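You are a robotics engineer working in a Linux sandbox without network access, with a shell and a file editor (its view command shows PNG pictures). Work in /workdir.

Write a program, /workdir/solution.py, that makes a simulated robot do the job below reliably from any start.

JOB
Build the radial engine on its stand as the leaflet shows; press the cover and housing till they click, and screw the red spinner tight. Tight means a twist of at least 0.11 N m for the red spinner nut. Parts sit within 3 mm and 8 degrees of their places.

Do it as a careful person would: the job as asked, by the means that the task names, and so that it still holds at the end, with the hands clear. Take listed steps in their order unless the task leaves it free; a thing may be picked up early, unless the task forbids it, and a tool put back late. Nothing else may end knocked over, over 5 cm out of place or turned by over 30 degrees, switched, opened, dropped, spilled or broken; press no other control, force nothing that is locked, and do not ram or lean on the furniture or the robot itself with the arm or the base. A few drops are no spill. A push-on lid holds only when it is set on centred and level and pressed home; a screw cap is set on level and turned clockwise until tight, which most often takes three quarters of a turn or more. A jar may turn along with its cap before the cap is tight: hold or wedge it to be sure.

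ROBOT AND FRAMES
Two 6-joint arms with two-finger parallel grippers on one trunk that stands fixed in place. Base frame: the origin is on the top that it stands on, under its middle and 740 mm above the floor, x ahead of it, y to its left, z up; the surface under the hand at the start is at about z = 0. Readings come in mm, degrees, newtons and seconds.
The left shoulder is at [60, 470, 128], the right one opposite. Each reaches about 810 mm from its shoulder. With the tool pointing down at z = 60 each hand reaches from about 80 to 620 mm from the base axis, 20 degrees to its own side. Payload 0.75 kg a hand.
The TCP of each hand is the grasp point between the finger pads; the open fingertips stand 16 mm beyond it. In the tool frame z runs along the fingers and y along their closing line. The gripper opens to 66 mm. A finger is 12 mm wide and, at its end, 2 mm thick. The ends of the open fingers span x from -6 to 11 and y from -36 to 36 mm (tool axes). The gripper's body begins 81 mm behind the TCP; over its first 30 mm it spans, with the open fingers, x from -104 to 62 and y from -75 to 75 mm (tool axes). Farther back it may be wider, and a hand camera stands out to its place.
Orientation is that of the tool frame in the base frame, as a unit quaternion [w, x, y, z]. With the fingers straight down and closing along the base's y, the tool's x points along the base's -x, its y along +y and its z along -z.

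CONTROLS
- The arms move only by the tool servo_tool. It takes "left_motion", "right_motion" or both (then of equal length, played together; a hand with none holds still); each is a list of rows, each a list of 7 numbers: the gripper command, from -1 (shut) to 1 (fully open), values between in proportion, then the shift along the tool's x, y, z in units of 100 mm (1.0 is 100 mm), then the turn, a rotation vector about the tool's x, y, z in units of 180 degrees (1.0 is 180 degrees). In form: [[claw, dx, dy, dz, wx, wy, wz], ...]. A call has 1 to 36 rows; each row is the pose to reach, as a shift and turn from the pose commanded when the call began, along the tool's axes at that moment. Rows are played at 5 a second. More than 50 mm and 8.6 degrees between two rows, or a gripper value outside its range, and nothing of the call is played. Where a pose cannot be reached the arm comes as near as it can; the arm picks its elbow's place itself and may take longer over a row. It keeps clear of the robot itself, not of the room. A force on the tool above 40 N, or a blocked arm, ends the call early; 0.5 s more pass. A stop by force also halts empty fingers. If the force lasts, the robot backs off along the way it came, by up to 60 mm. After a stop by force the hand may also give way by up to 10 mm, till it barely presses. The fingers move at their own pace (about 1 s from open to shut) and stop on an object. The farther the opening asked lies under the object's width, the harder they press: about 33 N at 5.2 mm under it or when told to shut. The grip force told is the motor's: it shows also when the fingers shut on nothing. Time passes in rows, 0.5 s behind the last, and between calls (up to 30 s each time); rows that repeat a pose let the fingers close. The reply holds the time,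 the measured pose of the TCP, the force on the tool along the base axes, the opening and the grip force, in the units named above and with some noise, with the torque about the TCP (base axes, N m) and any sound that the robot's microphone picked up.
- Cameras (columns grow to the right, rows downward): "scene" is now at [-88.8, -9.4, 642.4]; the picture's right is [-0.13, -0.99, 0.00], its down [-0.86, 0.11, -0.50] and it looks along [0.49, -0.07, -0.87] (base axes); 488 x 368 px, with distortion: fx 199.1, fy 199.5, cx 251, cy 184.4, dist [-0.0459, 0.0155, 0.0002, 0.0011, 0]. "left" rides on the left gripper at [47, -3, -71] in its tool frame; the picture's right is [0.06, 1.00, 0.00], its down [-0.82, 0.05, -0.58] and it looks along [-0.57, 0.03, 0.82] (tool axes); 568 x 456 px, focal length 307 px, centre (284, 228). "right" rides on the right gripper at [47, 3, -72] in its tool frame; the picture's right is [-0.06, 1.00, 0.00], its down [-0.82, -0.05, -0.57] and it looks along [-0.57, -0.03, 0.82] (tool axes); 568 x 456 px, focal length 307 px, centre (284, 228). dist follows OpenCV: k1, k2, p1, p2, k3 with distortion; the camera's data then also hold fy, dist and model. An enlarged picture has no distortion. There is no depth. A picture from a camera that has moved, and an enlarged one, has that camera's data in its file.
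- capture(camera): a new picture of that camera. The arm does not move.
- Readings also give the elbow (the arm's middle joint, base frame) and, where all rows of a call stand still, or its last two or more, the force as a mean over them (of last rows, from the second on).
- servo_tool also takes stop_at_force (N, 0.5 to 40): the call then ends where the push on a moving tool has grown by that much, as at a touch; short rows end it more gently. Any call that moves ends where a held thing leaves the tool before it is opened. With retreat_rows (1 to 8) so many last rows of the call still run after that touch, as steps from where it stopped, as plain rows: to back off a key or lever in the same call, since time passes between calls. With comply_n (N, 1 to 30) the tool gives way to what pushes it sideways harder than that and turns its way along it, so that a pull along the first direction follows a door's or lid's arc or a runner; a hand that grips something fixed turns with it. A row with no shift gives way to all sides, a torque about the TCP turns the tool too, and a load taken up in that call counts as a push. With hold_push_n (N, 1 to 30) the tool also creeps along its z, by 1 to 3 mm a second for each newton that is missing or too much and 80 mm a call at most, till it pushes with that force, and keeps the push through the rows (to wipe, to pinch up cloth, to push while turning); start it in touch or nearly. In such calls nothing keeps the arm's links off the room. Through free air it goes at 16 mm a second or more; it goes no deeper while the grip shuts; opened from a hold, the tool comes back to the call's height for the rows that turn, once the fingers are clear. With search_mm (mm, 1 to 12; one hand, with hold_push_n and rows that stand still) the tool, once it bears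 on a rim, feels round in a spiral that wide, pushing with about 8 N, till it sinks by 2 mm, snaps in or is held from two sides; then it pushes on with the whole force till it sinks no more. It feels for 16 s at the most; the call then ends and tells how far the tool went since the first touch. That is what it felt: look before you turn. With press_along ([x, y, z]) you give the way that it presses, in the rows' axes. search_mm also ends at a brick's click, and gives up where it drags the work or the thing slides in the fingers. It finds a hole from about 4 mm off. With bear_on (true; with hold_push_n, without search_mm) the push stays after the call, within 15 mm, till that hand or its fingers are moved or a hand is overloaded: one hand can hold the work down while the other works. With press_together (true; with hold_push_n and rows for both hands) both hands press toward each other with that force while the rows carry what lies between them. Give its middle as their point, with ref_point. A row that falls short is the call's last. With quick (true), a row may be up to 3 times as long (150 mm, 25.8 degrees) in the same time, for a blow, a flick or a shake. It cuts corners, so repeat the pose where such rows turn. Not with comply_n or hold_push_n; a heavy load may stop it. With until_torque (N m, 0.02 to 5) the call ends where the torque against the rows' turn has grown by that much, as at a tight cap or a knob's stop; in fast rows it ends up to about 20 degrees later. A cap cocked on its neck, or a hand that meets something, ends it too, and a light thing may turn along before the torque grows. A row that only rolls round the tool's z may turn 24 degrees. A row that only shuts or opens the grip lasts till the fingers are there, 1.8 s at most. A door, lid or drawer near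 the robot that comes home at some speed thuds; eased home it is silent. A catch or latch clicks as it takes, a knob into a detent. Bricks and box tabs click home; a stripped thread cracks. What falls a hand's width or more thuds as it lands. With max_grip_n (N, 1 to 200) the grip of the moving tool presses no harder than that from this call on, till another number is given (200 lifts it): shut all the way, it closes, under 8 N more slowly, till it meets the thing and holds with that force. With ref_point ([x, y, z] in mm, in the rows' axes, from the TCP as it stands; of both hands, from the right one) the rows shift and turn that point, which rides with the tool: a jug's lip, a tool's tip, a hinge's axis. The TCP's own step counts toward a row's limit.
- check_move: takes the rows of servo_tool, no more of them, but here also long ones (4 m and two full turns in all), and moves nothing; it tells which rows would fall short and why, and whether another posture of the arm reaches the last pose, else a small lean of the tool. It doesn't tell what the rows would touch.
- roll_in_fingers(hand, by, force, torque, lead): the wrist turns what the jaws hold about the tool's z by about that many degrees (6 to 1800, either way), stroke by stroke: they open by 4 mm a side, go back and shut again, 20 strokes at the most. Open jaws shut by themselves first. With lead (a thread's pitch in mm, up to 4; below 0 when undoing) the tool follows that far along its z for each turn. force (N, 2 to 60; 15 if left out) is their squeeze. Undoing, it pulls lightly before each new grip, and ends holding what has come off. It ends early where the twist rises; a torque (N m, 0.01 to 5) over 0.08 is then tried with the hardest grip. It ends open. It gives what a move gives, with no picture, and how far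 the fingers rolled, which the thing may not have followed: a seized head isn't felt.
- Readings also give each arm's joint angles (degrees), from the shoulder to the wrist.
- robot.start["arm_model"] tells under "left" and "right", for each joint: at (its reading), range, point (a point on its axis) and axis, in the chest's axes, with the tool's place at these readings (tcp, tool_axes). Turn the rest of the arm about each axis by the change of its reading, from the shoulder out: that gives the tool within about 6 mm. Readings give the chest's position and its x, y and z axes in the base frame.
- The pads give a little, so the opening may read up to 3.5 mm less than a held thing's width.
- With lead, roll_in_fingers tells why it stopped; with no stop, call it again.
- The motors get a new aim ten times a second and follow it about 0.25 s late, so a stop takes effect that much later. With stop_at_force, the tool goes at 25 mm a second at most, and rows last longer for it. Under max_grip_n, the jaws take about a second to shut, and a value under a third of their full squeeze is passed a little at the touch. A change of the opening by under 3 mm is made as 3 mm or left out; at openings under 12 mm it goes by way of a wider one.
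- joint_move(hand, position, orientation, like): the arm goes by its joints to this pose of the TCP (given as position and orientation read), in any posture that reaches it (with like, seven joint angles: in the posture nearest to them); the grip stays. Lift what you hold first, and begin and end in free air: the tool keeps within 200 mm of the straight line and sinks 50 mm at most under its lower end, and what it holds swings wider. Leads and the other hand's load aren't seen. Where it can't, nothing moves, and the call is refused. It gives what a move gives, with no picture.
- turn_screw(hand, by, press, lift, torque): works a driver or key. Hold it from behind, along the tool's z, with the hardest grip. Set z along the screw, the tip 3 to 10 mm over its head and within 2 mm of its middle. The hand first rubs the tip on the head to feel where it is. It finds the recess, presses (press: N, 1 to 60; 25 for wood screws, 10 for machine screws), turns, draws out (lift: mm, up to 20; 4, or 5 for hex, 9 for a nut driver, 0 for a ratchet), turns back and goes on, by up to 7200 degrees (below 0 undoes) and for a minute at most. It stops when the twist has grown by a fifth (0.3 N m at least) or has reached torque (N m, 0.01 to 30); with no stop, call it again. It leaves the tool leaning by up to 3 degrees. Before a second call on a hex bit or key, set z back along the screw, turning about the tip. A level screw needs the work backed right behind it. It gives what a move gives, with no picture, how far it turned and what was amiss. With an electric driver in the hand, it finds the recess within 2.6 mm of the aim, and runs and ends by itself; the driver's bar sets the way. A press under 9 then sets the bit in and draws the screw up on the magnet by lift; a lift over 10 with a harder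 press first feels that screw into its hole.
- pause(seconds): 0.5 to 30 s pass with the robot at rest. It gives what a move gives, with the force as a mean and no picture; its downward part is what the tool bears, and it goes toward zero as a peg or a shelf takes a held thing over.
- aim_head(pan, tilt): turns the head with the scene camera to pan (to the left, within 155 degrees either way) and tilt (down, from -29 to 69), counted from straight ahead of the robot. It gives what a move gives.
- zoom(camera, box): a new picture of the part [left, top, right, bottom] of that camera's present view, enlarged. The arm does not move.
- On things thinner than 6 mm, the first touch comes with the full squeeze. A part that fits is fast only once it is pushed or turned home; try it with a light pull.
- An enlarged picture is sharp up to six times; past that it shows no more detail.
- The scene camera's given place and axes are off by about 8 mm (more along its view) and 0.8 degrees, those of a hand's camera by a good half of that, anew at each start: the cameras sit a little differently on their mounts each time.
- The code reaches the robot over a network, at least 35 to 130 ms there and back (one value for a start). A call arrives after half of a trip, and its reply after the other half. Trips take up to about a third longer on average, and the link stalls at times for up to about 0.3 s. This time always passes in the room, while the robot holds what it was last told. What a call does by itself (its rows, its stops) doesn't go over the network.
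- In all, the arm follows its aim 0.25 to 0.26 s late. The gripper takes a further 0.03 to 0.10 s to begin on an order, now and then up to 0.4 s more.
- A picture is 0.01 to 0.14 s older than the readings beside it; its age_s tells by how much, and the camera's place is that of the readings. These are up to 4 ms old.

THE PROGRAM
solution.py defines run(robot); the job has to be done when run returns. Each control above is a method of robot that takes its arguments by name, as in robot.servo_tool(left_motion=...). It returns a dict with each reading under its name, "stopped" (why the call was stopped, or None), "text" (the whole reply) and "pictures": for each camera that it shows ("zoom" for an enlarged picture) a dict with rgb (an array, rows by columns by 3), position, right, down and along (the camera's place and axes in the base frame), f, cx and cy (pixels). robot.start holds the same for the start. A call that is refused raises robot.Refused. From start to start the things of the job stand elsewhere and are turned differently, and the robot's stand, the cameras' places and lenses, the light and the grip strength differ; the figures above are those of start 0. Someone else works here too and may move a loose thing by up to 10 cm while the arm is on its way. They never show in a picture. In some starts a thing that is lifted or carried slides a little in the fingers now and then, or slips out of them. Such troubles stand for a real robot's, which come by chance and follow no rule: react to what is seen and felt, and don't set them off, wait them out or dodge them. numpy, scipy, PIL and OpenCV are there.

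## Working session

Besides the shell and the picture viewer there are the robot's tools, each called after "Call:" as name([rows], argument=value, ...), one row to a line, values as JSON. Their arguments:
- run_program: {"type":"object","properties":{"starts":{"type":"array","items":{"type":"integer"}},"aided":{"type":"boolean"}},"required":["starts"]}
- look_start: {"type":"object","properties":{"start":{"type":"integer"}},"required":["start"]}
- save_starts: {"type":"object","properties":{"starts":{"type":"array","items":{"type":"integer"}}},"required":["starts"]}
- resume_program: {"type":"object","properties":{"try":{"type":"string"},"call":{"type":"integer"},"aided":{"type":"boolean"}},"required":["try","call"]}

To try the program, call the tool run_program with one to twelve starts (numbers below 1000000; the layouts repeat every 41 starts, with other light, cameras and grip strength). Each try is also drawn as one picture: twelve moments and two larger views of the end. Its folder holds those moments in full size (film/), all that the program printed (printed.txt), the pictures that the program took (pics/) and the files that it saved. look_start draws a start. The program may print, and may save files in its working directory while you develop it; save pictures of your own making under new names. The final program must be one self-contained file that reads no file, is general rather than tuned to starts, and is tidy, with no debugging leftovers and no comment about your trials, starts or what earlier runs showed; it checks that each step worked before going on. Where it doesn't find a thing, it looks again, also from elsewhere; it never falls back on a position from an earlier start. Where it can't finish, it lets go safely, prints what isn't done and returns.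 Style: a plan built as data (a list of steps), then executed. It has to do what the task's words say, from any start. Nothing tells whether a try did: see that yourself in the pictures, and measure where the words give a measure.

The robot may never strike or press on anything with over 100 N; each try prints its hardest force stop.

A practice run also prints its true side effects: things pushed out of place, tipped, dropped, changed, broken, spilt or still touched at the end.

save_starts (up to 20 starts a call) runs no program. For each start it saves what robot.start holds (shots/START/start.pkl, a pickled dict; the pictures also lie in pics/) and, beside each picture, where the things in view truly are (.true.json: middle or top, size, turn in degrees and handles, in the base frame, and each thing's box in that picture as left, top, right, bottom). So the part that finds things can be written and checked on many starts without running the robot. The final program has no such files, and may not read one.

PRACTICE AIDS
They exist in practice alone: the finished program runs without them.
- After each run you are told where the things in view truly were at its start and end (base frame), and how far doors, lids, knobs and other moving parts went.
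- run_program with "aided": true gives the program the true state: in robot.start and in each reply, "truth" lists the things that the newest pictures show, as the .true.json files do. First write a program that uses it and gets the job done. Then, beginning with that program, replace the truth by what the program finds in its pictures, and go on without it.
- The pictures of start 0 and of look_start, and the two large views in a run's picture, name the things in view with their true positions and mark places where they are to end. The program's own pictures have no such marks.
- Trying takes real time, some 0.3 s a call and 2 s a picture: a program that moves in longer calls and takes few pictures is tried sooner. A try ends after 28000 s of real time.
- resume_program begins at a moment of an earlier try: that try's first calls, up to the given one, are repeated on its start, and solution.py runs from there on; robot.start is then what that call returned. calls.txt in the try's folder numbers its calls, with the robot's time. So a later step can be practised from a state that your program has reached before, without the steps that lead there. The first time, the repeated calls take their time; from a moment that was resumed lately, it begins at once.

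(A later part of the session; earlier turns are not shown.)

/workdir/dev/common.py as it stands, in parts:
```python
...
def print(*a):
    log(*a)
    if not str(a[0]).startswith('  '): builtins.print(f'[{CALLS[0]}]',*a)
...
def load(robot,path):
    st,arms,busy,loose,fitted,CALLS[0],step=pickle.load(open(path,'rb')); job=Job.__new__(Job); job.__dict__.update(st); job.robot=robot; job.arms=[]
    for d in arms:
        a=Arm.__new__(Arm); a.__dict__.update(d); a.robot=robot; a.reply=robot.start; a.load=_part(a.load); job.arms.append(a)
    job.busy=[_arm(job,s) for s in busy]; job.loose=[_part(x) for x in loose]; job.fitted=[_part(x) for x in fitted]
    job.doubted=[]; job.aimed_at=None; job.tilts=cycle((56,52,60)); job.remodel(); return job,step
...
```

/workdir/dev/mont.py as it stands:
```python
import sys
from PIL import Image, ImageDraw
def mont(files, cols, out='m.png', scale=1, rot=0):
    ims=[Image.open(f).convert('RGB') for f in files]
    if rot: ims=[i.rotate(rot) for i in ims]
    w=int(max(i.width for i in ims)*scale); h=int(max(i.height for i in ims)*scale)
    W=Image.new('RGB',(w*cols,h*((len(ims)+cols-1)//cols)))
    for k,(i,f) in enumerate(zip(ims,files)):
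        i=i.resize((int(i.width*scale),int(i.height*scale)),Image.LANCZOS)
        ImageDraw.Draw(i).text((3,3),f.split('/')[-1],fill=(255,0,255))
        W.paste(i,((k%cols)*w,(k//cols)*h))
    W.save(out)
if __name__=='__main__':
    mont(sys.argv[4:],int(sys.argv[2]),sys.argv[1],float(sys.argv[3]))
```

```bash
cd /workdir && for s in 83 87 92 88; do echo "== $s"; sed -n '/STEP screw the spinner/,$p' runs/036_start$s/log.txt | cut -c1-170 | grep -v 'see_engine\|see_seat' | head -90; done
```

```text
== 83
[785] STEP screw the spinner tight t 762.5 real 1322
[797]    home_in [-0.35 -0.39  0.97 -0.15 -0.22  0.  ] [ 1.6 -2.   2.6]
[800]    seat [ 0.07  0.12  1.3  -0.31  0.19  2.23]
[801]    grip (48,) 48.1
[802]    roll (np.float64(-103.81075816521275), 22) True -48.6 -0.09 133.2
[803]    roll (np.float64(-104.31242766665605), 22) True 55.7 -0.07 133.2
[804]    roll (np.float64(-104.2625738944373), 22) True 159.7 -0.05 134.6
[808]    home_in [-0.1  -0.11  0.28  0.22  0.2   0.29] [ 0.2 -0.5  3.2]
[809]    grip (0,) 26.5
[810]    roll (np.float64(319.7017935523927), 12) True -159.4 0.12 136.3
[811]    grip (48,) 48.4
[813]    seat [ 0.28  0.1  -0.06 -0.1   0.32 -2.11]
[814]    grip (48,) 48.4
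[815]    roll (np.float64(-106.66658115600977), 22) True -54.1 -0.13 135.3
[816]    roll (np.float64(-107.05830217529292), 22) True 53.2 -0.09 133.7
[817]    roll (np.float64(-106.77868828155594), 22) True 159.8 -0.07 132.1
[819]    home_in [ 0.21  0.32  1.09  0.14 -0.03  0.01] [ 0.5 -1.6  2. ]
[820]    grip (0,) 26.7
[821]    roll (np.float64(319.77403023986994), 12) True -159.5 0.09 136.8
[822]    grip (48,) 47.6
[824]    seat [ 0.16  0.   -0.02 -0.01  0.24  1.16]
[825]    grip (48,) 47.6
[826]    roll (np.float64(-106.63465693352869), 22) True -54.5 -0.08 134.9
[827]    roll (np.float64(-107.23609156885978), 22) True 53.1 -0.08 135.4
[828]    roll (np.float64(-106.91368614214177), 22) True 159.8 -0.05 134.4
[830]    home_in [ 0.09  0.35  0.31  0.04 -0.1  -0.03] [ 0.9 -3.3  3.4]
[831]    grip (0,) 26.8
[832]    roll (np.float64(319.95274693182637), 12) True -159.5 0.1 134.8
[833]    grip (48,) 47.8
[835]    seat [ 0.17  0.05 -0.06  0.17  0.15 -1.67]
[836]    grip (48,) 47.8
[837]    roll (np.float64(-106.66300971614167), 22) True -54.4 -0.07 136.2
[838]    roll (np.float64(-107.19684273519131), 22) True 53.0 -0.09 132.7
[839]    roll (np.float64(-106.95477642186964), 22) True 159.7 -0.01 133.1
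[843]    home_in [ 0.86  0.8   0.24 -0.03  0.21 -0.05] [-0.1 -1.9  3.3]
[844]    grip (0,) 26.8
[845]    roll (np.float64(319.88692530958235), 12) True -159.8 0.1 137.3
[846]    grip (48,) 47.8
[848]    seat [0.14 0.02 0.11 0.04 0.14 3.65]
[849]    grip (48,) 47.8
[850]    roll (np.float64(-106.63353694495822), 22) True -54.5 -0.08 134.1
[851]    roll (np.float64(-107.25937094951072), 22) True 53.0 -0.1 133.2
[852]    roll (np.float64(-106.98318113772285), 22) True 159.8 -0.07 132.1
[854]    home_in [ 0.35  0.6   0.54  0.2   0.01 -0.05] [ 0.4 -1.5  3. ]
[855]    grip (0,) 26.7
[856]    roll (np.float64(248.361278829787), 12) True -88.1 0.1 135.2
[857]    grip (48,) 47.7
[859]    seat [-0.35  0.43 -0.16 -0.62 -0.27  0.79]
[860]    grip (48,) 47.7
[861]    roll (np.float64(-82.75986337501149), 22) True -6.7 -0.06 134.1
[862]    roll (np.float64(-83.35689055772482), 22) True 76.3 -0.1 133.2
[863]    roll (np.float64(-83.65456908812256), 22) True 160.3 -0.11 131.2
[865]    home_in [-0.12 -0.36 -0.21  0.03 -0.09 -0.14] [ 0.1 -0.8  2.6]
[866]    grip (0,) 26.7
[867]    push (10,) [380.19  17.88 137.32] [-3.6  4.1  9.8]
[868]    roll (25, 3.2) True 135.7 0.16 136.4
[869]    roll (25, 3.2) True 110.9 0.18 136.1
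[870]    roll (25, 3.2) True 86.0 0.32 135.5
[871]    roll (25, 3.2) True 61.0 0.34 134.9
[871] The spinner took 0.20 N m.
[873]    grip (36.3,) 36.1
[875] STEP press the housing till it clicks t 895.7 real 1666
[875] STEP set the propeller straight t 895.7 real 1666
[877]       see_propeller propeller 0.88
[877]    propeller -25.21423612992045
[881]    home_in [ 0.16 -0.05 -0.85  0.04 -0.08  0.34] [ 0.4 -1.2  2.7]
[884]    grip (26,) 26.3
[886]    grip (36.3,) 36.1
[890]       see_propeller propeller 0.86
[890]    propeller -7.5051182811201045
[894]    home_in [ 0.31 -0.52 -0.39 -0.12  0.21 -0.39] [-0.3 -0.6  3.2]
[897]    grip (26,) 26.3
[899]    grip (36.3,) 36.1
[903]       see_propeller propeller 0.85
[903]    propeller -6.402662585537058
[907]    home_in [ 0.41  0.4   0.26 -0.2  -0.13  0.05] [-0.3 -1.1  3.2]
[910]    grip (26,) 26.3
[912]    grip (36.3,) 36.1
[916]       see_propeller propeller 0.85
[916]    propeller -6.214603703081323
[920]    home_in [ 0.16 -0.49 -0.49  0.11  0.35  0.23] [-0.7 -1.4  2.8]
[923]    grip (26,) 26.3
[925]    grip (36.3,) 36.1
[929]       see_propeller propeller 0.86
[929]    propeller -6.079892447437089
[929] Trouble: the propeller does not stay in its place.
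[929] failed: set the propeller straight
[929] STEP recover t 973.4 real 1742
[932]    grip (46.1,) 46.1
[946]    found all stand [380.14  19.61   0.     0.     0.    -1.36]
== 87
[720] STEP screw the spinner tight t 731.2 real 1260
[733]    home_in [-0.19 -0.22 -0.16 -0.12  0.23  0.02] [ 1.7 -2.1  3. ]
[736]    seat [ 0.06  0.2   1.23  0.03  0.1  -0.71]
[737]    grip (48,) 47.8
[738]    roll (np.float64(-6.535218563619291), 22) True 146.5 -0.1 128.7
[739]    roll (np.float64(-6.762493062655949), 22) True 153.2 -0.11 129.8
[740]    roll (np.float64(-6.796754466195637), 22) True 160.1 -0.13 129.9
[742]    home_in [ 0.11  0.43 -0.16 -0.03 -0.4  -0.16] [-6.   9.3 -2.4]
[743]    grip (0,) 26.7
[744]    roll (np.float64(320.35758197713847), 12) True -159.5 0.13 139.4
[745]    grip (48,) 47.7
[747]    seat [-0.18  0.16 -0.07  0.01 -0.13  1.92]
[748]    grip (48,) 47.7
[749]    roll (np.float64(-106.60226155022504), 22) True -54.4 -0.09 138.7
[750]    roll (np.float64(-107.18249053889878), 22) True 53.0 -0.05 138.4
[751]    roll (np.float64(-107.02555731895853), 22) True 160.0 -0.12 136.0
[755]    home_in [-0.03  0.3   0.91 -0.14 -0.05  0.07] [-2.   2.3  0.5]
[756]    grip (0,) 26.4
[757]    roll (np.float64(320.05938868762524), 12) True -159.4 0.1 137.9
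[758]    grip (48,) 48.3
[760]    seat [-0.12  0.13  0.12  0.03 -0.1  -2.38]
[761]    grip (48,) 48.3
[762]    roll (np.float64(-106.55537783580122), 22) True -54.0 -0.09 137.3
[763]    roll (np.float64(-107.01703379126913), 22) True 52.6 -0.08 135.9
[764]    roll (np.float64(-107.36687250367169), 22) True 160.2 -0.08 135.8
[766]    home_in [-0.05  0.67  0.11 -0.03 -0.03 -0.16] [ 1.8 -2.9  3.6]
[767]    grip (0,) 25.9
[768]    roll (np.float64(320.3241039877039), 12) True -159.7 0.05 135.5
[769]    grip (48,) 47.8
[771]    seat [-0.11  0.14 -0.29 -0.29 -0.1  -3.07]
[772]    grip (48,) 47.8
[773]    roll (np.float64(-106.6168662629761), 22) True -54.4 -0.09 136.7
[774]    roll (np.float64(-107.1877147336632), 22) True 52.9 -0.07 135.9
[775]    roll (np.float64(-107.0739678628534), 22) True 160.3 -0.11 135.6
[785]    home_in [ 0.59 -0.44 -0.5   0.06  0.33 -0.  ] [-0.1  0.6  2.5]
[786]    grip (0,) 25.8
[787]    roll (np.float64(320.35578410945914), 12) True -159.5 0.13 136.1
[788]    grip (48,) 47.7
[790]    seat [-0.1   0.17  0.16 -0.21 -0.05 -0.72]
[791]    grip (48,) 47.7
[792]    roll (np.float64(-106.55582421643867), 22) True -53.9 -0.09 134.3
[793]    roll (np.float64(-106.96419943937566), 22) True 52.6 -0.1 130.3
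[794]    roll (np.float64(-107.44674234960911), 22) True 160.0 -0.1 129.5
[802]    home_in [ 0.44 -0.31 -1.05  0.09  0.43  0.16] [ 0.2 -1.7  4.1]
[803]    grip (0,) 25.9
[804]    roll (np.float64(215.44612215314487), 12) True -55.1 0.08 136.1
[805]    grip (48,) 47.8
[807]    seat [ 0.63  0.52 -0.26 -0.09  0.16 -1.62]
[808]    grip (48,) 47.8
[809]    roll (np.float64(-71.77717894730863), 22) True 15.6 -0.06 135.0
[810]    roll (np.float64(-72.19372255386313), 22) True 87.6 -0.1 131.1
[811]    roll (np.float64(-72.40051346329214), 22) True 160.2 -0.09 131.5
[813]    home_in [ 0.18  0.2  -0.67 -0.03  0.18  0.16] [ 0.7 -1.3  3.1]
[814]    grip (0,) 26.1
[815]    push (10,) [370.41  19.38 137.15] [ 5.2 -7.9 14.3]
[816]    roll (25, 3.2) True 135.5 0.14 137.0
[817]    roll (25, 3.2) True 110.4 0.12 136.6
[818]    roll (25, 3.2) True 85.8 0.21 136.4
[819]    servo_tool SAYS ['stopped in row 7 (left hand): the torque grew by the amount asked; the commanded pose is now the measured one']
[819]    roll (25, 3.2) False 69.8 -0.18 136.2
[819] The spinner took 0.15 N m.
[821]    grip (35.9,) 36.0
[823] STEP press the housing till it clicks t 877.5 real 1587
[823] STEP set the propeller straight t 877.5 real 1587
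[825]       see_propeller propeller 0.87
[825]    propeller -20.297166231882386
[829]    home_in [ 0.4  -0.49 -0.77 -0.21  0.2  -0.44] [ 1.4 -1.9  3. ]
[832]    grip (26,) 25.9
[834]    grip (35.9,) 36.0
[838]       see_propeller propeller 0.91
[838]    propeller -8.183048025632047
[842]    home_in [-0.22 -0.68 -0.52  0.31 -0.22  0.35] [ 0.4 -1.4  3. ]
[845]    grip (26,) 25.9
[847]    grip (35.9,) 36.0
[851]       see_propeller propeller 0.88
[851]    propeller -6.155475924667371
[855]    home_in [ 0.08  0.1   0.51 -0.09  0.28 -0.21] [-0.5 -1.   2.1]
[858]    grip (26,) 25.9
[860]    grip (35.9,) 36.0
[864]       see_propeller propeller 0.91
[864]    propeller -6.621008326246113
[868]    home_in [-0.11 -0.22  0.15 -0.04 -0.21 -0.05] [0.1 0.1 2.7]
[871]    grip (26,) 25.9
[873]    grip (35.9,) 36.0
[877]       see_propeller propeller 0.90
[877]    propeller -6.682996954828582
[877] Trouble: the propeller does not stay in its place.
[877] failed: set the propeller straight
[877] STEP recover t 957.6 real 1667
[880]    grip (46.0,) 46.1
== 92
[663] STEP screw the spinner tight t 650.6 real 1146
[667]    home_in [ 0.18  0.31  0.15 -0.1   0.15  0.08] [ 0.6 -1.   2.3]
[670]    seat [-0.03 -0.14  1.43  0.08  0.03 -1.43]
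[671]    grip (48,) 48.0
[672]    roll (np.float64(-105.33024231521779), 22) True -51.1 -0.12 127.5
[673]    roll (np.float64(-105.5496135037676), 22) True 54.1 -0.12 132.3
[674]    roll (np.float64(-105.9258237749738), 22) True 160.1 -0.13 133.0
[676]    home_in [ 0.15 -0.2  -0.31 -0.13  0.04 -0.07] [ 0.2 -0.5  3.1]
[677]    grip (0,) 26.8
[678]    roll (np.float64(320.084437563147), 12) True -159.9 0.15 134.9
[679]    grip (48,) 47.6
[681]    seat [-0.2  -0.24 -0.1   0.16 -0.26  2.96]
[682]    grip (48,) 47.6
[683]    roll (np.float64(-106.64234424152399), 22) True -54.3 -0.09 137.8
[684]    roll (np.float64(-107.13790219788524), 22) True 53.3 -0.1 132.0
[685]    roll (np.float64(-106.74757373182896), 22) True 159.5 -0.1 135.0
[689]    home_in [ 0.5   0.19 -1.26  0.15  0.25  0.1 ] [-4.6  5.6 -0.7]
[690]    grip (0,) 26.8
[691]    roll (np.float64(319.4021673426795), 12) True -159.9 0.12 138.2
[692]    grip (48,) 48.0
[694]    seat [-0.35 -0.34 -0.01  0.24 -0.29  5.48]
[695]    grip (48,) 48.0
[696]    roll (np.float64(-106.63544531540026), 22) True -54.1 -0.12 139.6
[697]    roll (np.float64(-107.03717909695916), 22) True 52.7 -0.11 136.9
[698]    roll (np.float64(-107.2586949184558), 22) True 160.3 -0.08 134.3
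[704]    home_in [0.21 0.1  0.04 0.08 0.22 0.16] [-4.4  3.9  0.1]
[705]    grip (0,) 25.6
[706]    roll (np.float64(320.177436016574), 12) True -159.7 0.12 135.8
[707]    grip (48,) 47.6
[709]    seat [-0.25 -0.19 -0.08  0.35 -0.44  1.56]
[710]    grip (48,) 47.6
[711]    roll (np.float64(-106.65961534228468), 22) True -54.5 -0.11 135.3
[712]    roll (np.float64(-107.22950096759406), 22) True 53.2 -0.09 133.6
[713]    roll (np.float64(-106.79668355821184), 22) True 159.8 -0.12 134.2
[715]    home_in [ 0.51 -0.06 -0.55 -0.18  0.07  0.16] [ 0.  -0.8  3.4]
[716]    grip (0,) 26.0
[717]    roll (np.float64(319.6161628630524), 12) True -159.5 0.12 137.4
[718]    grip (48,) 47.6
[720]    seat [-0.23 -0.2   0.08  0.15 -0.32  0.02]
[721]    grip (48,) 47.6
[722]    roll (np.float64(-106.55112381031334), 22) True -54.5 -0.15 132.5
[723]    roll (np.float64(-107.25447183775889), 22) True 53.3 -0.1 131.2
[724]    roll (np.float64(-106.69319024036136), 22) True 159.7 -0.14 131.3
[726]    home_in [-0.45  0.31  0.49  0.18 -0.09 -0.31] [-1.3  0.1  2.4]
[727]    grip (0,) 26.0
[728]    roll (np.float64(266.16056207762085), 12) True -105.7 0.21 136.3
[729]    grip (48,) 48.0
[731]    seat [-0.11 -0.4   0.19  0.28 -0.14 -2.38]
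[732]    grip (48,) 48.0
[733]    roll (np.float64(-88.61794952728441), 22) True -18.6 -0.12 133.9
[734]    roll (np.float64(-89.30102414777755), 22) True 71.1 -0.1 129.5
[735]    roll (np.float64(-88.91050783605738), 22) True 159.4 -0.11 130.2
[737]    home_in [ 0.11 -0.3  -0.34 -0.15  0.09  0.13] [-0.2 -0.6  3. ]
[738]    grip (0,) 26.4
[739]    push (10,) [369.32  14.25 136.36] [ 4.3 -9.2 12.7]
[740]    roll (25, 3.2) True 134.5 0.21 135.4
[741]    roll (25, 3.2) True 109.5 0.27 135.0
[742]    roll (25, 3.2) True 84.5 0.32 133.7
[742] The spinner took 0.16 N m.
[744]    grip (36.0,) 36.0
[746] STEP press the housing till it clicks t 790.0 real 1529
[746] STEP set the propeller straight t 790.0 real 1529
[748]       see_propeller propeller 0.94
[748]    propeller -76.40042787726998
[752]    home_in [ 0.14  0.58 -1.13  0.14  0.15 -0.12] [ 0.6 -2.3  2.8]
[755]    grip (26,) 26.0
[757]    grip (36.0,) 36.0
[761]       see_propeller propeller 0.88
[761]    propeller -35.738310597373044
[765]    home_in [-0.21  0.43  0.64  0.11  0.12  0.29] [ 1.4 -0.7  3.7]
[768]    grip (26,) 26.0
[770]    grip (36.0,) 36.0
[774]       see_propeller propeller 0.89
[774]    propeller -6.1727881474611195
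[778]    home_in [ 0.35 -0.4  -0.55  0.12 -0.07 -0.2 ] [-0.3 -1.1  2.6]
[781]    grip (26,) 26.0
[783]    grip (36.0,) 36.0
[787]       see_propeller propeller 0.90
[787]    propeller -5.279586709868738
[791]    home_in [-0.25 -0.02 -0.12 -0.13  0.2   0.1 ] [ 0.1 -1.5  2.8]
[794]    grip (26,) 26.0
[796]    grip (36.0,) 36.0
[800]       see_propeller propeller 0.89
[800]    propeller -5.274066970648391
[800] Trouble: the propeller does not stay in its place.
[800] failed: set the propeller straight
[800] STEP recover t 867.1 real 1616
[803]    grip (46.0,) 46.0
[817]    found all stand [368.49  17.45   0.     0.     0.    -0.2 ]
[817] STEP set the propeller straight t 878.6 real 1629
== 88
[689] STEP screw the spinner tight t 684.1 real 1186
[693]    home_in [ 0.06 -0.27  0.44 -0.52  0.3   0.09] [-3.3  5.2 -0.2]
[696]    seat [ 0.22 -0.58  1.77  1.06  0.4  -4.27]
[697]    grip (48,) 47.9
[698]    roll (np.float64(-95.37745180747872), 22) True -31.7 -0.09 139.3
[699]    roll (np.float64(-95.87484400047185), 22) True 64.2 -0.13 137.4
[700]    roll (np.float64(-95.77908597955059), 22) True 160.0 -0.12 133.1
[704]    home_in [-0.65 -0.43  0.94 -0.28 -0.38  0.23] [-3.2  2.7  0.8]
[705]    grip (0,) 25.8
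[706]    roll (np.float64(319.7650428113159), 12) True -159.4 0.12 134.1
[707]    grip (48,) 47.6
[709]    seat [-0.23 -0.76 -1.43  1.3  -0.4   0.59]
[710]    grip (48,) 47.6
[711]    roll (np.float64(-106.54626540654021), 22) True -54.5 -0.11 135.3
[712]    roll (np.float64(-107.24187592576041), 22) True 52.7 -0.09 138.7
[713]    roll (np.float64(-107.26808806257662), 22) True 160.4 -0.11 133.7
[715]    home_in [ 0.1   0.51 -0.33  0.21  0.28 -0.09] [ 1.5 -2.   3.4]
[716]    grip (0,) 25.8
[717]    roll (np.float64(320.8611924561129), 12) True -159.9 0.15 136.8
[718]    grip (48,) 47.6
[720]    seat [-0.21 -0.7  -0.07  1.28 -0.42  3.84]
[721]    grip (48,) 47.6
[722]    roll (np.float64(-106.71122686113536), 22) True -54.4 -0.09 136.3
[723]    roll (np.float64(-107.22073556914668), 22) True 52.6 -0.11 134.9
[724]    roll (np.float64(-107.4284336733905), 22) True 160.1 -0.1 134.3
[726]    home_in [-0.12  0.37  1.   -0.48 -0.29  0.09] [ 0.  -3.   2.6]
[727]    grip (0,) 25.8
[728]    roll (np.float64(320.2130068503552), 12) True -159.8 0.15 136.6
[729]    grip (48,) 47.6
[731]    seat [-0.21 -0.6   0.11  1.22 -0.4   5.05]
[732]    grip (48,) 47.6
[733]    roll (np.float64(-106.61319322141681), 22) True -54.4 -0.1 135.1
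[734]    roll (np.float64(-107.19820354647787), 22) True 52.7 -0.13 133.0
[735]    roll (np.float64(-107.29195000990494), 22) True 160.5 -0.1 130.0
[739]    home_in [-0.15  0.17  0.28 -0.08  0.01  0.19] [ 0.2 -2.3  4.4]
[740]    grip (0,) 25.8
[741]    roll (np.float64(309.9820215485465), 12) True -149.2 0.15 134.2
[742]    grip (48,) 47.6
[744]    seat [ 0.03 -0.42  0.27  1.32 -0.06  1.35]
[745]    grip (48,) 47.6
[746]    roll (np.float64(-103.19090979209), 22) True -47.2 -0.14 130.7
[747]    roll (np.float64(-103.60872822616514), 22) True 56.7 -0.12 134.9
[748]    roll (np.float64(-103.34171033539272), 22) True 159.7 -0.11 136.1
[750]    home_in [-0.11  0.05  0.38 -0.06 -0.    0.08] [ 0.7 -1.6  3.2]
[751]    grip (0,) 26.9
[752]    push (10,) [380.03  11.5  134.97] [ 4.9 -8.8 13.7]
[753]    roll (25, 3.2) True 135.5 0.12 134.9
[754]    roll (25, 3.2) True 110.3 0.13 134.8
[755]    roll (25, 3.2) True 85.4 0.13 134.5
[756]    roll (25, 3.2) True 60.3 0.13 134.4
[757]    roll (25, 3.2) True 35.2 0.12 134.3
[758]    roll (25, 3.2) True 10.3 0.15 134.1
[759]    roll (25, 3.2) True -14.6 0.12 133.9
[760]    roll (25, 3.2) True -39.6 0.08 133.5
[761]    roll (25, 3.2) True -64.6 0.16 133.3
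[762]    roll (25, 3.2) True -89.7 0.09 133.3
[763]    roll (25, 3.2) True -114.3 0.19 133.1
[764]    roll (25, 3.2) True -139.1 0.47 132.8
[766]    grip (48,) 47.9
[767]    roll (np.float64(-99.73622299610626), 22) True -40.6 -0.06 128.5
[768]    roll (np.float64(-100.29725756771894), 22) True 60.0 -0.13 129.2
[769]    roll (np.float64(-100.03791787528182), 22) True 159.9 -0.12 126.5
[775]    home_in [ 0.12 -0.21 -1.35 -0.01  0.24 -0.07] [ 0.2 -2.4  3.3]
[776]    grip (0,) 26.5
[777]    push (13,) [380.54  11.22 136.67] [ 2.5 -5.2 17. ]
[778]    servo_tool SAYS ['stopped in row 3 (left hand): the torque grew by the amount asked; the commanded pose is now the measured one']
[778]    roll (25, 3.2) False 158.3 -0.24 136.7
[778] The spinner took 0.30 N m.
[780]    grip (36.5,) 36.4
[782] STEP press the housing till it clicks t 829.2 real 1645
[782] STEP set the propeller straight t 829.2 real 1645
[784]       see_propeller propeller 0.89
[784]    propeller -35.93381766376397
[790]    home_in [-0.18 -0.22 -0.18 -0.18 -0.02 -0.31] [ 1.3 -2.4  3.7]
[793]    grip (26,) 26.5
[795]    grip (36.5,) 36.4
[799]       see_propeller propeller 0.91
[799]    propeller -6.787806450944103
[803]    home_in [-0.25 -0.05 -0.21  0.12 -0.18  0.24] [ 0.5 -1.7  2.5]
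[806]    grip (26,) 26.5
[808]    grip (36.5,) 36.4
[812]       see_propeller propeller 0.91
[812]    propeller -6.931498815574486
[816]    home_in [ 0.3   0.23 -0.18 -0.2   0.27 -0.42] [ 0.8 -0.9  3.1]
[819]    grip (26,) 26.5
[821]    grip (36.5,) 36.4
[825]       see_propeller propeller 0.91
[825]    propeller -6.522607762501536
[829]    home_in [-0.52 -0.01  0.34  0.07  0.01  0.1 ] [ 0.1 -2.8  3.1]
[832]    grip (26,) 26.5
```

```bash
cd /workdir && cat src/c_models.py; ls runs/036_start83 | grep -v '^d0\|^s_'; cat runs/036_start83/printed.txt | tail -20
```

```text
def boss_model():
    return loft([rectangle(-h, h, -h, h, z) for h, z in ((9.94, 66.6), (9.94, 72.2), (8.54, 74))])


def stand_model():
    slot = [(33.77, 11.2), (38.27, 11.2), (38.27, 7.95), (44.65, 7.95)]
    sector = [(x, -y) for x, y in slot[::-1]] + slot + [(41.2, 19.84)]
    case = prism(repeated(sector, 7), 45, 66.6) + lathe([(45.6, 40.9), (45.6, 45)], 48)
    ring = lathe([(82.9 + 3.3 * np.cos(a), 38.2 + 3.3 * np.sin(a)) for a in np.arange(13) * np.pi / 6], 56, False)
    spokes = (box(77, 89, -7.9, 7.9, 36, 44) + rod((20, 0, 23), (77, 0, 36.4), 2.33)).around(7)
    return case + boss_model() + ring + spokes + lathe([(65, 5), (65, 13.9)], 48)


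def cylinder_model(finned=True):
    """Its flange is toward -x, its head toward +x."""
    barrel = lathe([(r, x) for r in [7.5 if finned else 10.9] for x in (-15.7, 13.9)], 16).blind()
    if finned:
        barrel += sum(lathe([(10.9, x), (10.9, x + 1.43)], 24) for x in -15.67 + 2.9 * np.arange(10))
    ends = box(-28, -24, -11, 11, 0, 21.6) + box(-24, -15.7, -7.54, 7.54, 2, 19.1)
    ends += chamfered(13.9, 28, -11, 11, 0, 22.1, 1.63)
    valves = sum(chamfered(15.9, 27, 6 * s - 3.43, 6 * s + 3.43, 21.1, 25.1, 1)
                 + rod((-14.2, 3.1 * s, 21.3), (15.9, 6 * s, 23.3), .9) for s in (1, -1))
    return barrel.at(up(11.07) @ turn('y', 90)) + ends + valves


def cover_model():
    """Its pins stand on its x and y axes, square with the socket underneath."""
    dish = lathe([(45, 0), (45, 7.2), (40.96, 10.8), (35.45, 10.8), (35.45, 15.56), (32.93, 15.56), (32.93, 10.8)], 48)
    sun = cog(16, 9.62, 11.17, 1.28, .55, 10.8, 24.65).at(turn('z', 7.3))
    return dish + sun + lathe([(2.53, 10.8), (2.53, 18.7), (1.43, 20.8)], 14).at(shift(21.5, 0, 0)).around(4)


def gear_model():
    return cog(14, 8, 9.45, 1.22, .62, 0, 12.6) + lathe([(2.8, 12.6), (2.8, 12.62)], 20)


def housing_model():
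    return lathe([(39.3, 0), (39.3, 15.4), (32, 22.5), (25, 26.4), (19, 28.6), (12.94, 29.65), (12.94, 41.5),
                  (3.94, 41.5), (3.94, 60.85), (2.95, 62.4)], 48)


def propeller_model():
    def section(x, chord):
        a, outward = np.arange(12) * np.pi / 6, (x - 12) / 102
        flat = np.c_[np.zeros(12), chord * np.cos(a), (2.7 - 1.4 * outward) * np.sin(a)]
        return apply(shift(x, 0, 6.9) @ turn('x', 36 - 26 * outward), flat)
    chords = {12: 6, 25: 8.4, 40: 10.3, 55: 11.9, 70: 11.2, 85: 10.4, 100: 8, 108: 6, 113.5: 2.4}
    blade = loft([section(x, chord) for x, chord in chords.items()])
    return lathe([(12.95, 0), (12.95, 14)]) + lathe([(4.42, 14), (4.42, 14.02)], 20) + blade.around(2)


def spinner_model():
    return lathe([(14, 0), (14, 11.74)]) + lathe([(14, 11.74), (13.06, 16.54), (11, 21.34), (8.34, 26.14), (3.02, 30.94)])


def fingers(width):
    """Both fingers, in the frame of the fingertips; only the edges near the tips are true to shape."""
    def finger(length):
        return loft([rectangle(-5 - .357 * d, 5 + .196 * d, -.14 + .103 * d, 1.48 + .453 * d, -d) for d in (length, 0)])
    root = finger(80) + box(-40, 16, 9, 80, -80, -48)
    one = (Shape(root.tris, finger(38).edges[finger(38).edges[:, :2, 2].max(1) > -1])).at(shift(0, width / 2, 0))
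    mirror = np.array([1, -1, 1])
    return one + Shape(one.tris[:, ::-1] * mirror, one.edges * mirror)


calls.txt
d1000.jpg
d1019.jpg
d1021.jpg
d1032.jpg
d1034.jpg
d1045.jpg
d1047.jpg
d1058.jpg
d1060.jpg
d1071.jpg
d1090.jpg
d1092.jpg
d1103.jpg
d1105.jpg
d1116.jpg
d1118.jpg
d1129.jpg
d1131.jpg
d1142.jpg
d1161.jpg
d1163.jpg
d1174.jpg
d1176.jpg
d1187.jpg
d1189.jpg
d1200.jpg
d1202.jpg
d1213.jpg
d1232.jpg
d1234.jpg
d1245.jpg
d1247.jpg
d1258.jpg
d1260.jpg
d1271.jpg
d1273.jpg
d1284.jpg
film
film.png
log.txt
pan0014.json
pan0014.png
pan0580.json
pan0580.png
pan0946.json
pan0946.png
pan1017.json
pan1017.png
pan1088.json
pan1088.png
pan1159.json
pan1159.png
pan1230.json
pan1230.png
pan1301.json
pan1301.png
pics
printed.txt
solution.py
[558] Trouble: the gear does not find its way in.
[558] failed: fit gear 4
[568] put down gear [ 251.3   112.47    5.     -0.     -0.   -161.27]
[871] The spinner took 0.20 N m.
[929] Trouble: the propeller does not stay in its place.
[929] failed: set the propeller straight
[1000] Trouble: the propeller does not stay in its place.
[1000] failed: set the propeller straight
[1071] Trouble: the propeller does not stay in its place.
[1071] failed: set the propeller straight
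[1142] Trouble: the propeller does not stay in its place.
[1142] failed: set the propeller straight
[1213] Trouble: the propeller does not stay in its place.
[1213] failed: set the propeller straight
[1284] Trouble: the propeller does not stay in its place.
[1284] failed: set the propeller straight
[1301] Not done: set the propeller straight; take the hands away
[1301] end t 1443.9 real 2243
```

```bash
cd /workdir && ls runs/036_start83/film; ls runs/*.png 2>/dev/null | tail -5; grep -n "" runs/036_start83/calls.txt | tail -5 | cut -c1-300
```

```text
00_0s.png
01_46s.png
02_97s.png
03_157s.png
04_245s.png
05_380s.png
06_620s.png
07_766s.png
08_955s.png
09_1133s.png
10_1327s.png
11_1444s.png
1297:1297 1444.2 s zoom
1298:1298 1444.3 s zoom
1299:1299 1444.3 s zoom
1300:1300 1444.4 s zoom
1301:1301 1444.4 s zoom
```

View /workdir/runs/036_start83/film.png

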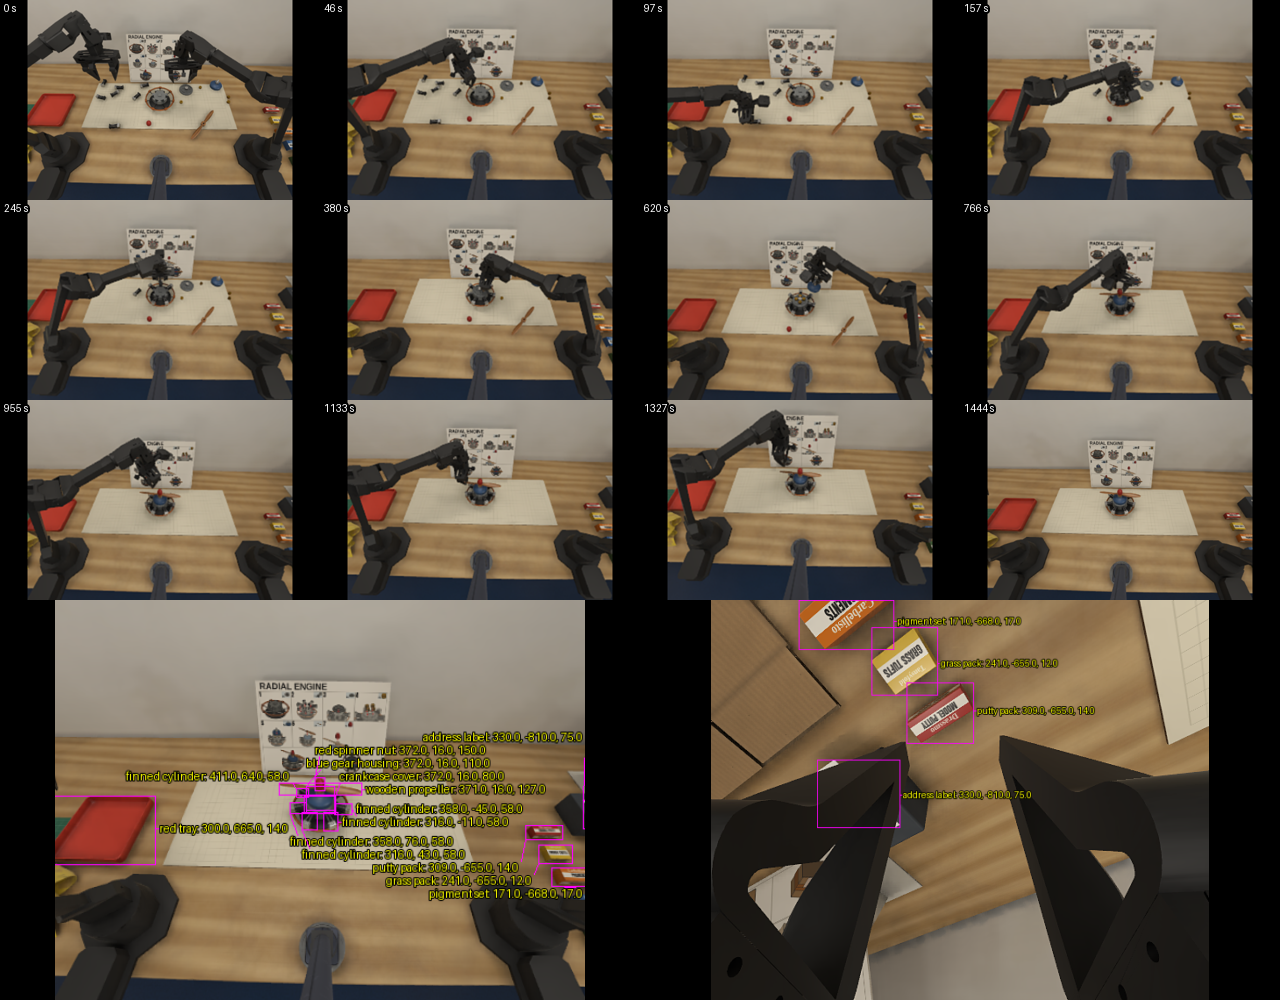

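```bash
cd /workdir && rm -f m.png; python3 dev/mont.py m.png 2 1 runs/036_start83/d0877.jpg runs/036_start83/d0890.jpg runs/036_start83/d0903.jpg runs/036_start83/d0859.jpg; ls runs/036_start83/pics | head -30
```

```text
000_left.json
000_left.png
000_right.json
000_right.png
000_scene.json
000_scene.png
007_scene.json
007_scene.png
008_zoom.json
008_zoom.png
009_zoom.json
009_zoom.png
010_zoom.json
010_zoom.png
011_zoom.json
011_zoom.png
012_zoom.json
012_zoom.png
013_zoom.json
013_zoom.png
014_zoom.json
014_zoom.png
015_zoom.json
015_zoom.png
018_right.json
018_right.png
019_zoom.json
019_zoom.png
021_right.json
021_right.png
```

View /workdir/m.png

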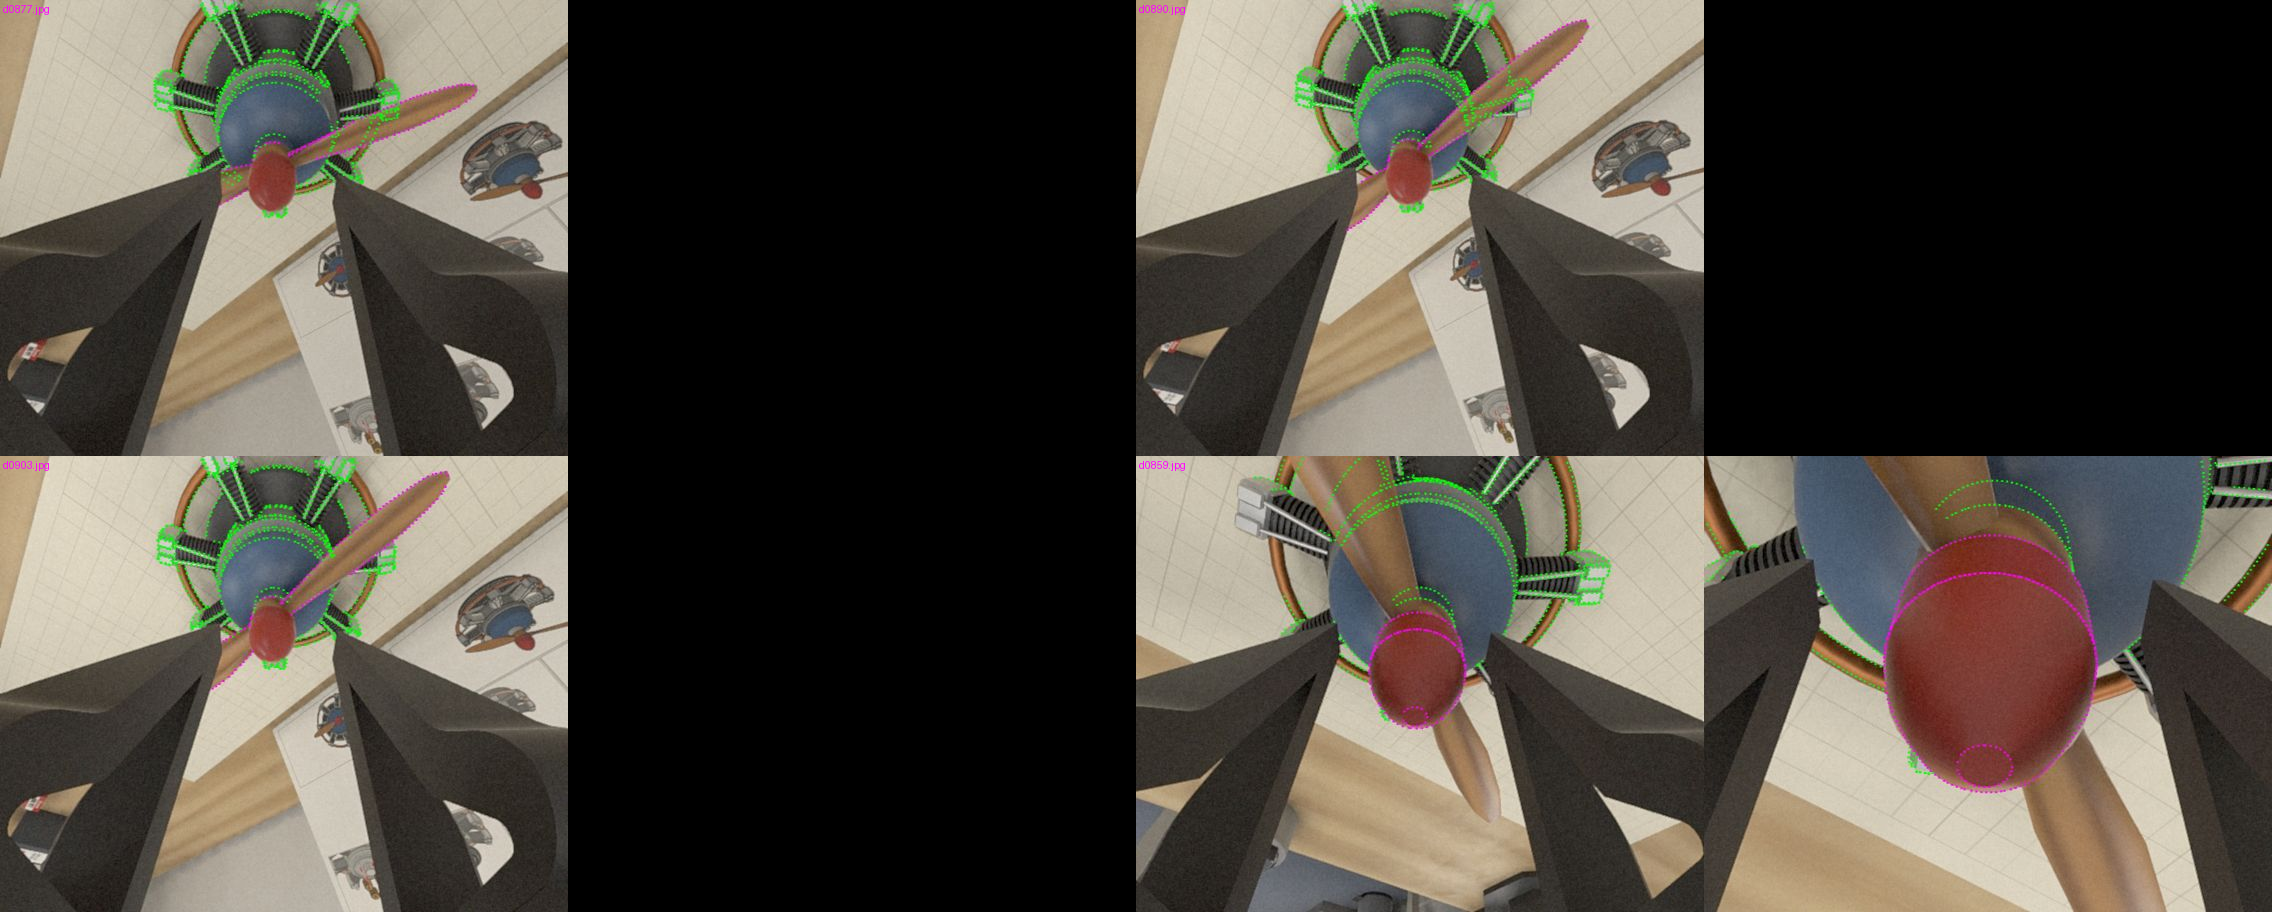

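```bash
cd /workdir && python3 - <<'E'
import json,glob
for s in (83,87,92,88):
    for f in sorted(glob.glob(f'runs/036_start{s}/pan*.json'))[-6:]:
        t=json.load(open(f))['truth']
        print(s,f[-12:],[(x['name'][:8],x['yaw'],x['centre'][2]) for x in t if any(w in x['name'] for w in('spinner','housing','propeller','cover'))])
E
sed -n '/STEP screw the spinner/,$p' runs/036_start86/log.txt | cut -c1-170 | grep -v 'see_engine\|see_seat\|np.float64(-\|grip (48' | head -120
```

```text
83 pan0946.json [('wooden p', 83.0, 127.0), ('crankcas', 177.0, 80.0), ('blue gea', 54.0, 110.0), ('red spin', -26.0, 150.0)]
83 pan1017.json [('wooden p', 83.0, 127.0), ('crankcas', 177.0, 80.0), ('blue gea', 54.0, 110.0), ('red spin', -26.0, 150.0)]
83 pan1088.json [('wooden p', 83.0, 127.0), ('crankcas', 177.0, 80.0), ('blue gea', 54.0, 110.0), ('red spin', -26.0, 150.0)]
83 pan1159.json [('wooden p', 83.0, 127.0), ('crankcas', 177.0, 80.0), ('blue gea', 54.0, 110.0), ('red spin', -26.0, 150.0)]
83 pan1230.json [('wooden p', 84.0, 127.0), ('crankcas', 177.0, 80.0), ('blue gea', 54.0, 110.0), ('red spin', -26.0, 150.0)]
83 pan1301.json [('wooden p', 84.0, 127.0), ('crankcas', 177.0, 80.0), ('blue gea', 54.0, 110.0), ('red spin', -26.0, 150.0)]
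87 pan0894.json [('wooden p', 84.0, 127.0), ('crankcas', -3.0, 80.0), ('blue gea', 151.0, 110.0), ('red spin', -119.0, 150.0)]
87 pan0965.json [('wooden p', 84.0, 127.0), ('crankcas', -3.0, 80.0), ('blue gea', 151.0, 110.0), ('red spin', -119.0, 150.0)]
87 pan1036.json [('wooden p', 84.0, 127.0), ('crankcas', -3.0, 80.0), ('blue gea', 151.0, 110.0), ('red spin', -119.0, 150.0)]
87 pan1107.json [('wooden p', 84.0, 127.0), ('crankcas', -3.0, 80.0), ('blue gea', 151.0, 110.0), ('red spin', -119.0, 150.0)]
87 pan1178.json [('wooden p', 84.0, 127.0), ('crankcas', -3.0, 80.0), ('blue gea', 151.0, 110.0), ('red spin', -119.0, 150.0)]
87 pan1249.json [('wooden p', 84.0, 127.0), ('crankcas', -3.0, 80.0), ('blue gea', 151.0, 110.0), ('red spin', -119.0, 150.0)]
92 pan0817.json [('wooden p', 84.0, 127.0), ('crankcas', -3.0, 80.0), ('blue gea', 83.0, 110.0), ('red spin', -107.0, 150.0)]
92 pan0888.json [('wooden p', 84.0, 127.0), ('crankcas', -3.0, 80.0), ('blue gea', 83.0, 110.0), ('red spin', -107.0, 150.0)]
92 pan0959.json [('wooden p', 84.0, 127.0), ('crankcas', -3.0, 80.0), ('blue gea', 83.0, 110.0), ('red spin', -107.0, 150.0)]
92 pan1030.json [('wooden p', 84.0, 127.0), ('crankcas', -3.0, 80.0), ('blue gea', 83.0, 110.0), ('red spin', -107.0, 150.0)]
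92 pan1101.json [('wooden p', 84.0, 127.0), ('crankcas', -3.0, 80.0), ('blue gea', 83.0, 110.0), ('red spin', -107.0, 150.0)]
92 pan1172.json [('wooden p', 85.0, 127.0), ('crankcas', -3.0, 80.0), ('blue gea', 83.0, 110.0), ('red spin', -107.0, 150.0)]
88 pan0855.json [('wooden p', -97.0, 127.0), ('crankcas', 88.0, 80.0), ('blue gea', -139.0, 110.0), ('red spin', -67.0, 150.0)]
88 pan0926.json [('wooden p', -97.0, 127.0), ('crankcas', 88.0, 80.0), ('blue gea', -139.0, 110.0), ('red spin', -67.0, 150.0)]
88 pan0997.json [('wooden p', -96.0, 127.0), ('crankcas', 88.0, 80.0), ('blue gea', -139.0, 110.0), ('red spin', -67.0, 150.0)]
88 pan1068.json [('wooden p', -96.0, 127.0), ('crankcas', 88.0, 80.0), ('blue gea', -139.0, 110.0), ('red spin', -67.0, 150.0)]
88 pan1139.json [('wooden p', -96.0, 127.0), ('crankcas', 88.0, 80.0), ('blue gea', -139.0, 110.0), ('red spin', -67.0, 150.0)]
88 pan1210.json [('wooden p', -96.0, 127.0), ('crankcas', 88.0, 80.0), ('blue gea', -139.0, 110.0), ('red spin', -67.0, 150.0)]
[680] STEP screw the spinner tight t 698.0 real 1165
[684]    home_in [ 0.22 -0.6  -0.17  0.04  0.13 -0.15] [ 1.6 -3.2  4.2]
[687]    seat [ 0.57  0.41  1.76  0.13  0.2  -1.16]
[693]    home_in [ 0.78  0.08 -0.86 -0.08  0.13  0.27] [ 1.  -1.9  3.4]
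[694]    grip (0,) 25.6
[695]    roll (np.float64(319.75399172864564), 12) True -159.6 0.11 140.2
[698]    seat [-0.07 -0.19 -0.4   0.21 -0.04 -0.1 ]
[706]    home_in [ 0.32  0.16 -0.52  0.05  0.01 -0.41] [ 1.  -4.   3.9]
[707]    grip (0,) 25.6
[708]    roll (np.float64(320.4809822327527), 12) True -160.0 0.1 137.1
[711]    seat [-0.05 -0.16  0.02  0.18 -0.05  2.08]
[719]    home_in [-0.25  0.51  0.08 -0.05 -0.17  0.  ] [ 1.6 -2.5  3.9]
[720]    grip (0,) 25.9
[721]    roll (np.float64(320.390265382566), 12) True -159.8 0.07 136.3
[724]    seat [-0.02 -0.2  -0.01  0.21 -0.09 -1.9 ]
[730]    home_in [ 0.37  0.52  0.76 -0.01 -0.   -0.14] [-0.2  0.1  3.1]
[731]    grip (0,) 26.2
[732]    roll (np.float64(320.37878920830065), 12) True -159.5 0.11 135.3
[735]    seat [ 0.1  -0.03  0.01  0.01  0.14 -0.01]
[741]    home_in [ 0.17  0.54  0.72 -0.05 -0.19 -0.02] [-1.2  1.2  1.8]
[742]    grip (0,) 26.2
[743]    roll (np.float64(280.1117235403302), 12) True -119.1 0.26 133.2
[746]    seat [0.25 0.01 0.03 0.07 0.13 0.7 ]
[754]    home_in [-0.24 -0.6   0.52 -0.32 -0.17 -0.03] [ 1.6 -2.7  3.7]
[755]    grip (0,) 26.9
[756]    push (10,) [363.2   21.49 136.53] [ 4.9 -6.3 15.6]
[757]    roll (25, 3.2) True 135.7 0.24 135.3
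[758]    roll (25, 3.2) True 110.7 0.27 132.2
[765]    home_in [-0.02 -0.16 -0.04 -0.01  0.04 -0.2 ] [ 1.1 -2.4  3.8]
[766]    grip (0,) 26.6
[767]    push (13,) [363.4   20.82 137.92] [ 4.3 -5.9 18.6]
[768]    roll (25, 3.2) True 135.5 0.2 136.0
[769]    roll (25, 3.2) True 110.5 0.23 135.1
[770]    roll (25, 3.2) True 85.8 0.22 133.5
[777]    home_in [ 0.42  1.1  -0.04 -0.04  0.19  0.17] [ 1.6 -3.4  3.1]
[778]    grip (0,) 26.6
[779]    push (16,) [363.5   21.82 134.27] [ 1.5 -3.5 18.4]
[780]    roll (25, 3.2) True 134.6 0.06 129.3
[781] Trouble: the spinner does not get tight.
[781] failed: screw the spinner tight
[781] STEP recover t 852.0 real 1609
[784]    grip (35.9,) 35.8
[798]    found all stand [363.92  23.47   0.     0.     0.    -1.08]
[798] STEP screw the spinner tight t 863.3 real 1631
[802]    home_in [-0.19 -0.85 -0.01  0.13 -0.28 -0.07] [ 2.  -2.5  3.7]
[805]    seat [-0.26 -0.23 -4.2   0.14 -0.44  0.68]
[811]    home_in [ 0.27  0.2   0.19 -0.    0.1  -0.07] [ 0.6 -2.5  3. ]
[812]    grip (0,) 25.9
[813]    push (10,) [363.99  19.87 135.71] [ 5.8 -9.7 13.3]
[814]    roll (25, 3.2) True 135.4 0.32 135.4
[815]    roll (25, 3.2) True 110.2 0.21 134.2
[816]    roll (25, 3.2) True 85.1 0.22 133.1
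[816] The spinner took 0.15 N m.
[818]    grip (35.3,) 35.2
[820] STEP press the housing till it clicks t 904.6 real 1748
[820] STEP set the propeller straight t 904.6 real 1748
[822]       see_propeller propeller 0.91
[822]    propeller 71.72146923779167
[826]    home_in [ 0.08 -0.06 -0.65  0.07  0.03  0.14] [ 0.3 -2.6  3.4]
[829]    grip (26,) 26.2
[831]    grip (36.2,) 36.2
[835]       see_propeller propeller 0.94
[835]    propeller 23.440186952637575
[839]    home_in [-0.15 -0.26 -0.96 -0.08  0.    0.18] [ 0.5 -1.6  4.6]
[842]    grip (26,) 26.2
[844]    grip (36.2,) 36.2
[848]       see_propeller propeller 0.90
[848]    propeller 3.734970735275425
[848] STEP take the hands away t 949.3 real 1805
[850] The engine is built.
[850] end t 954.9 real 1809
```

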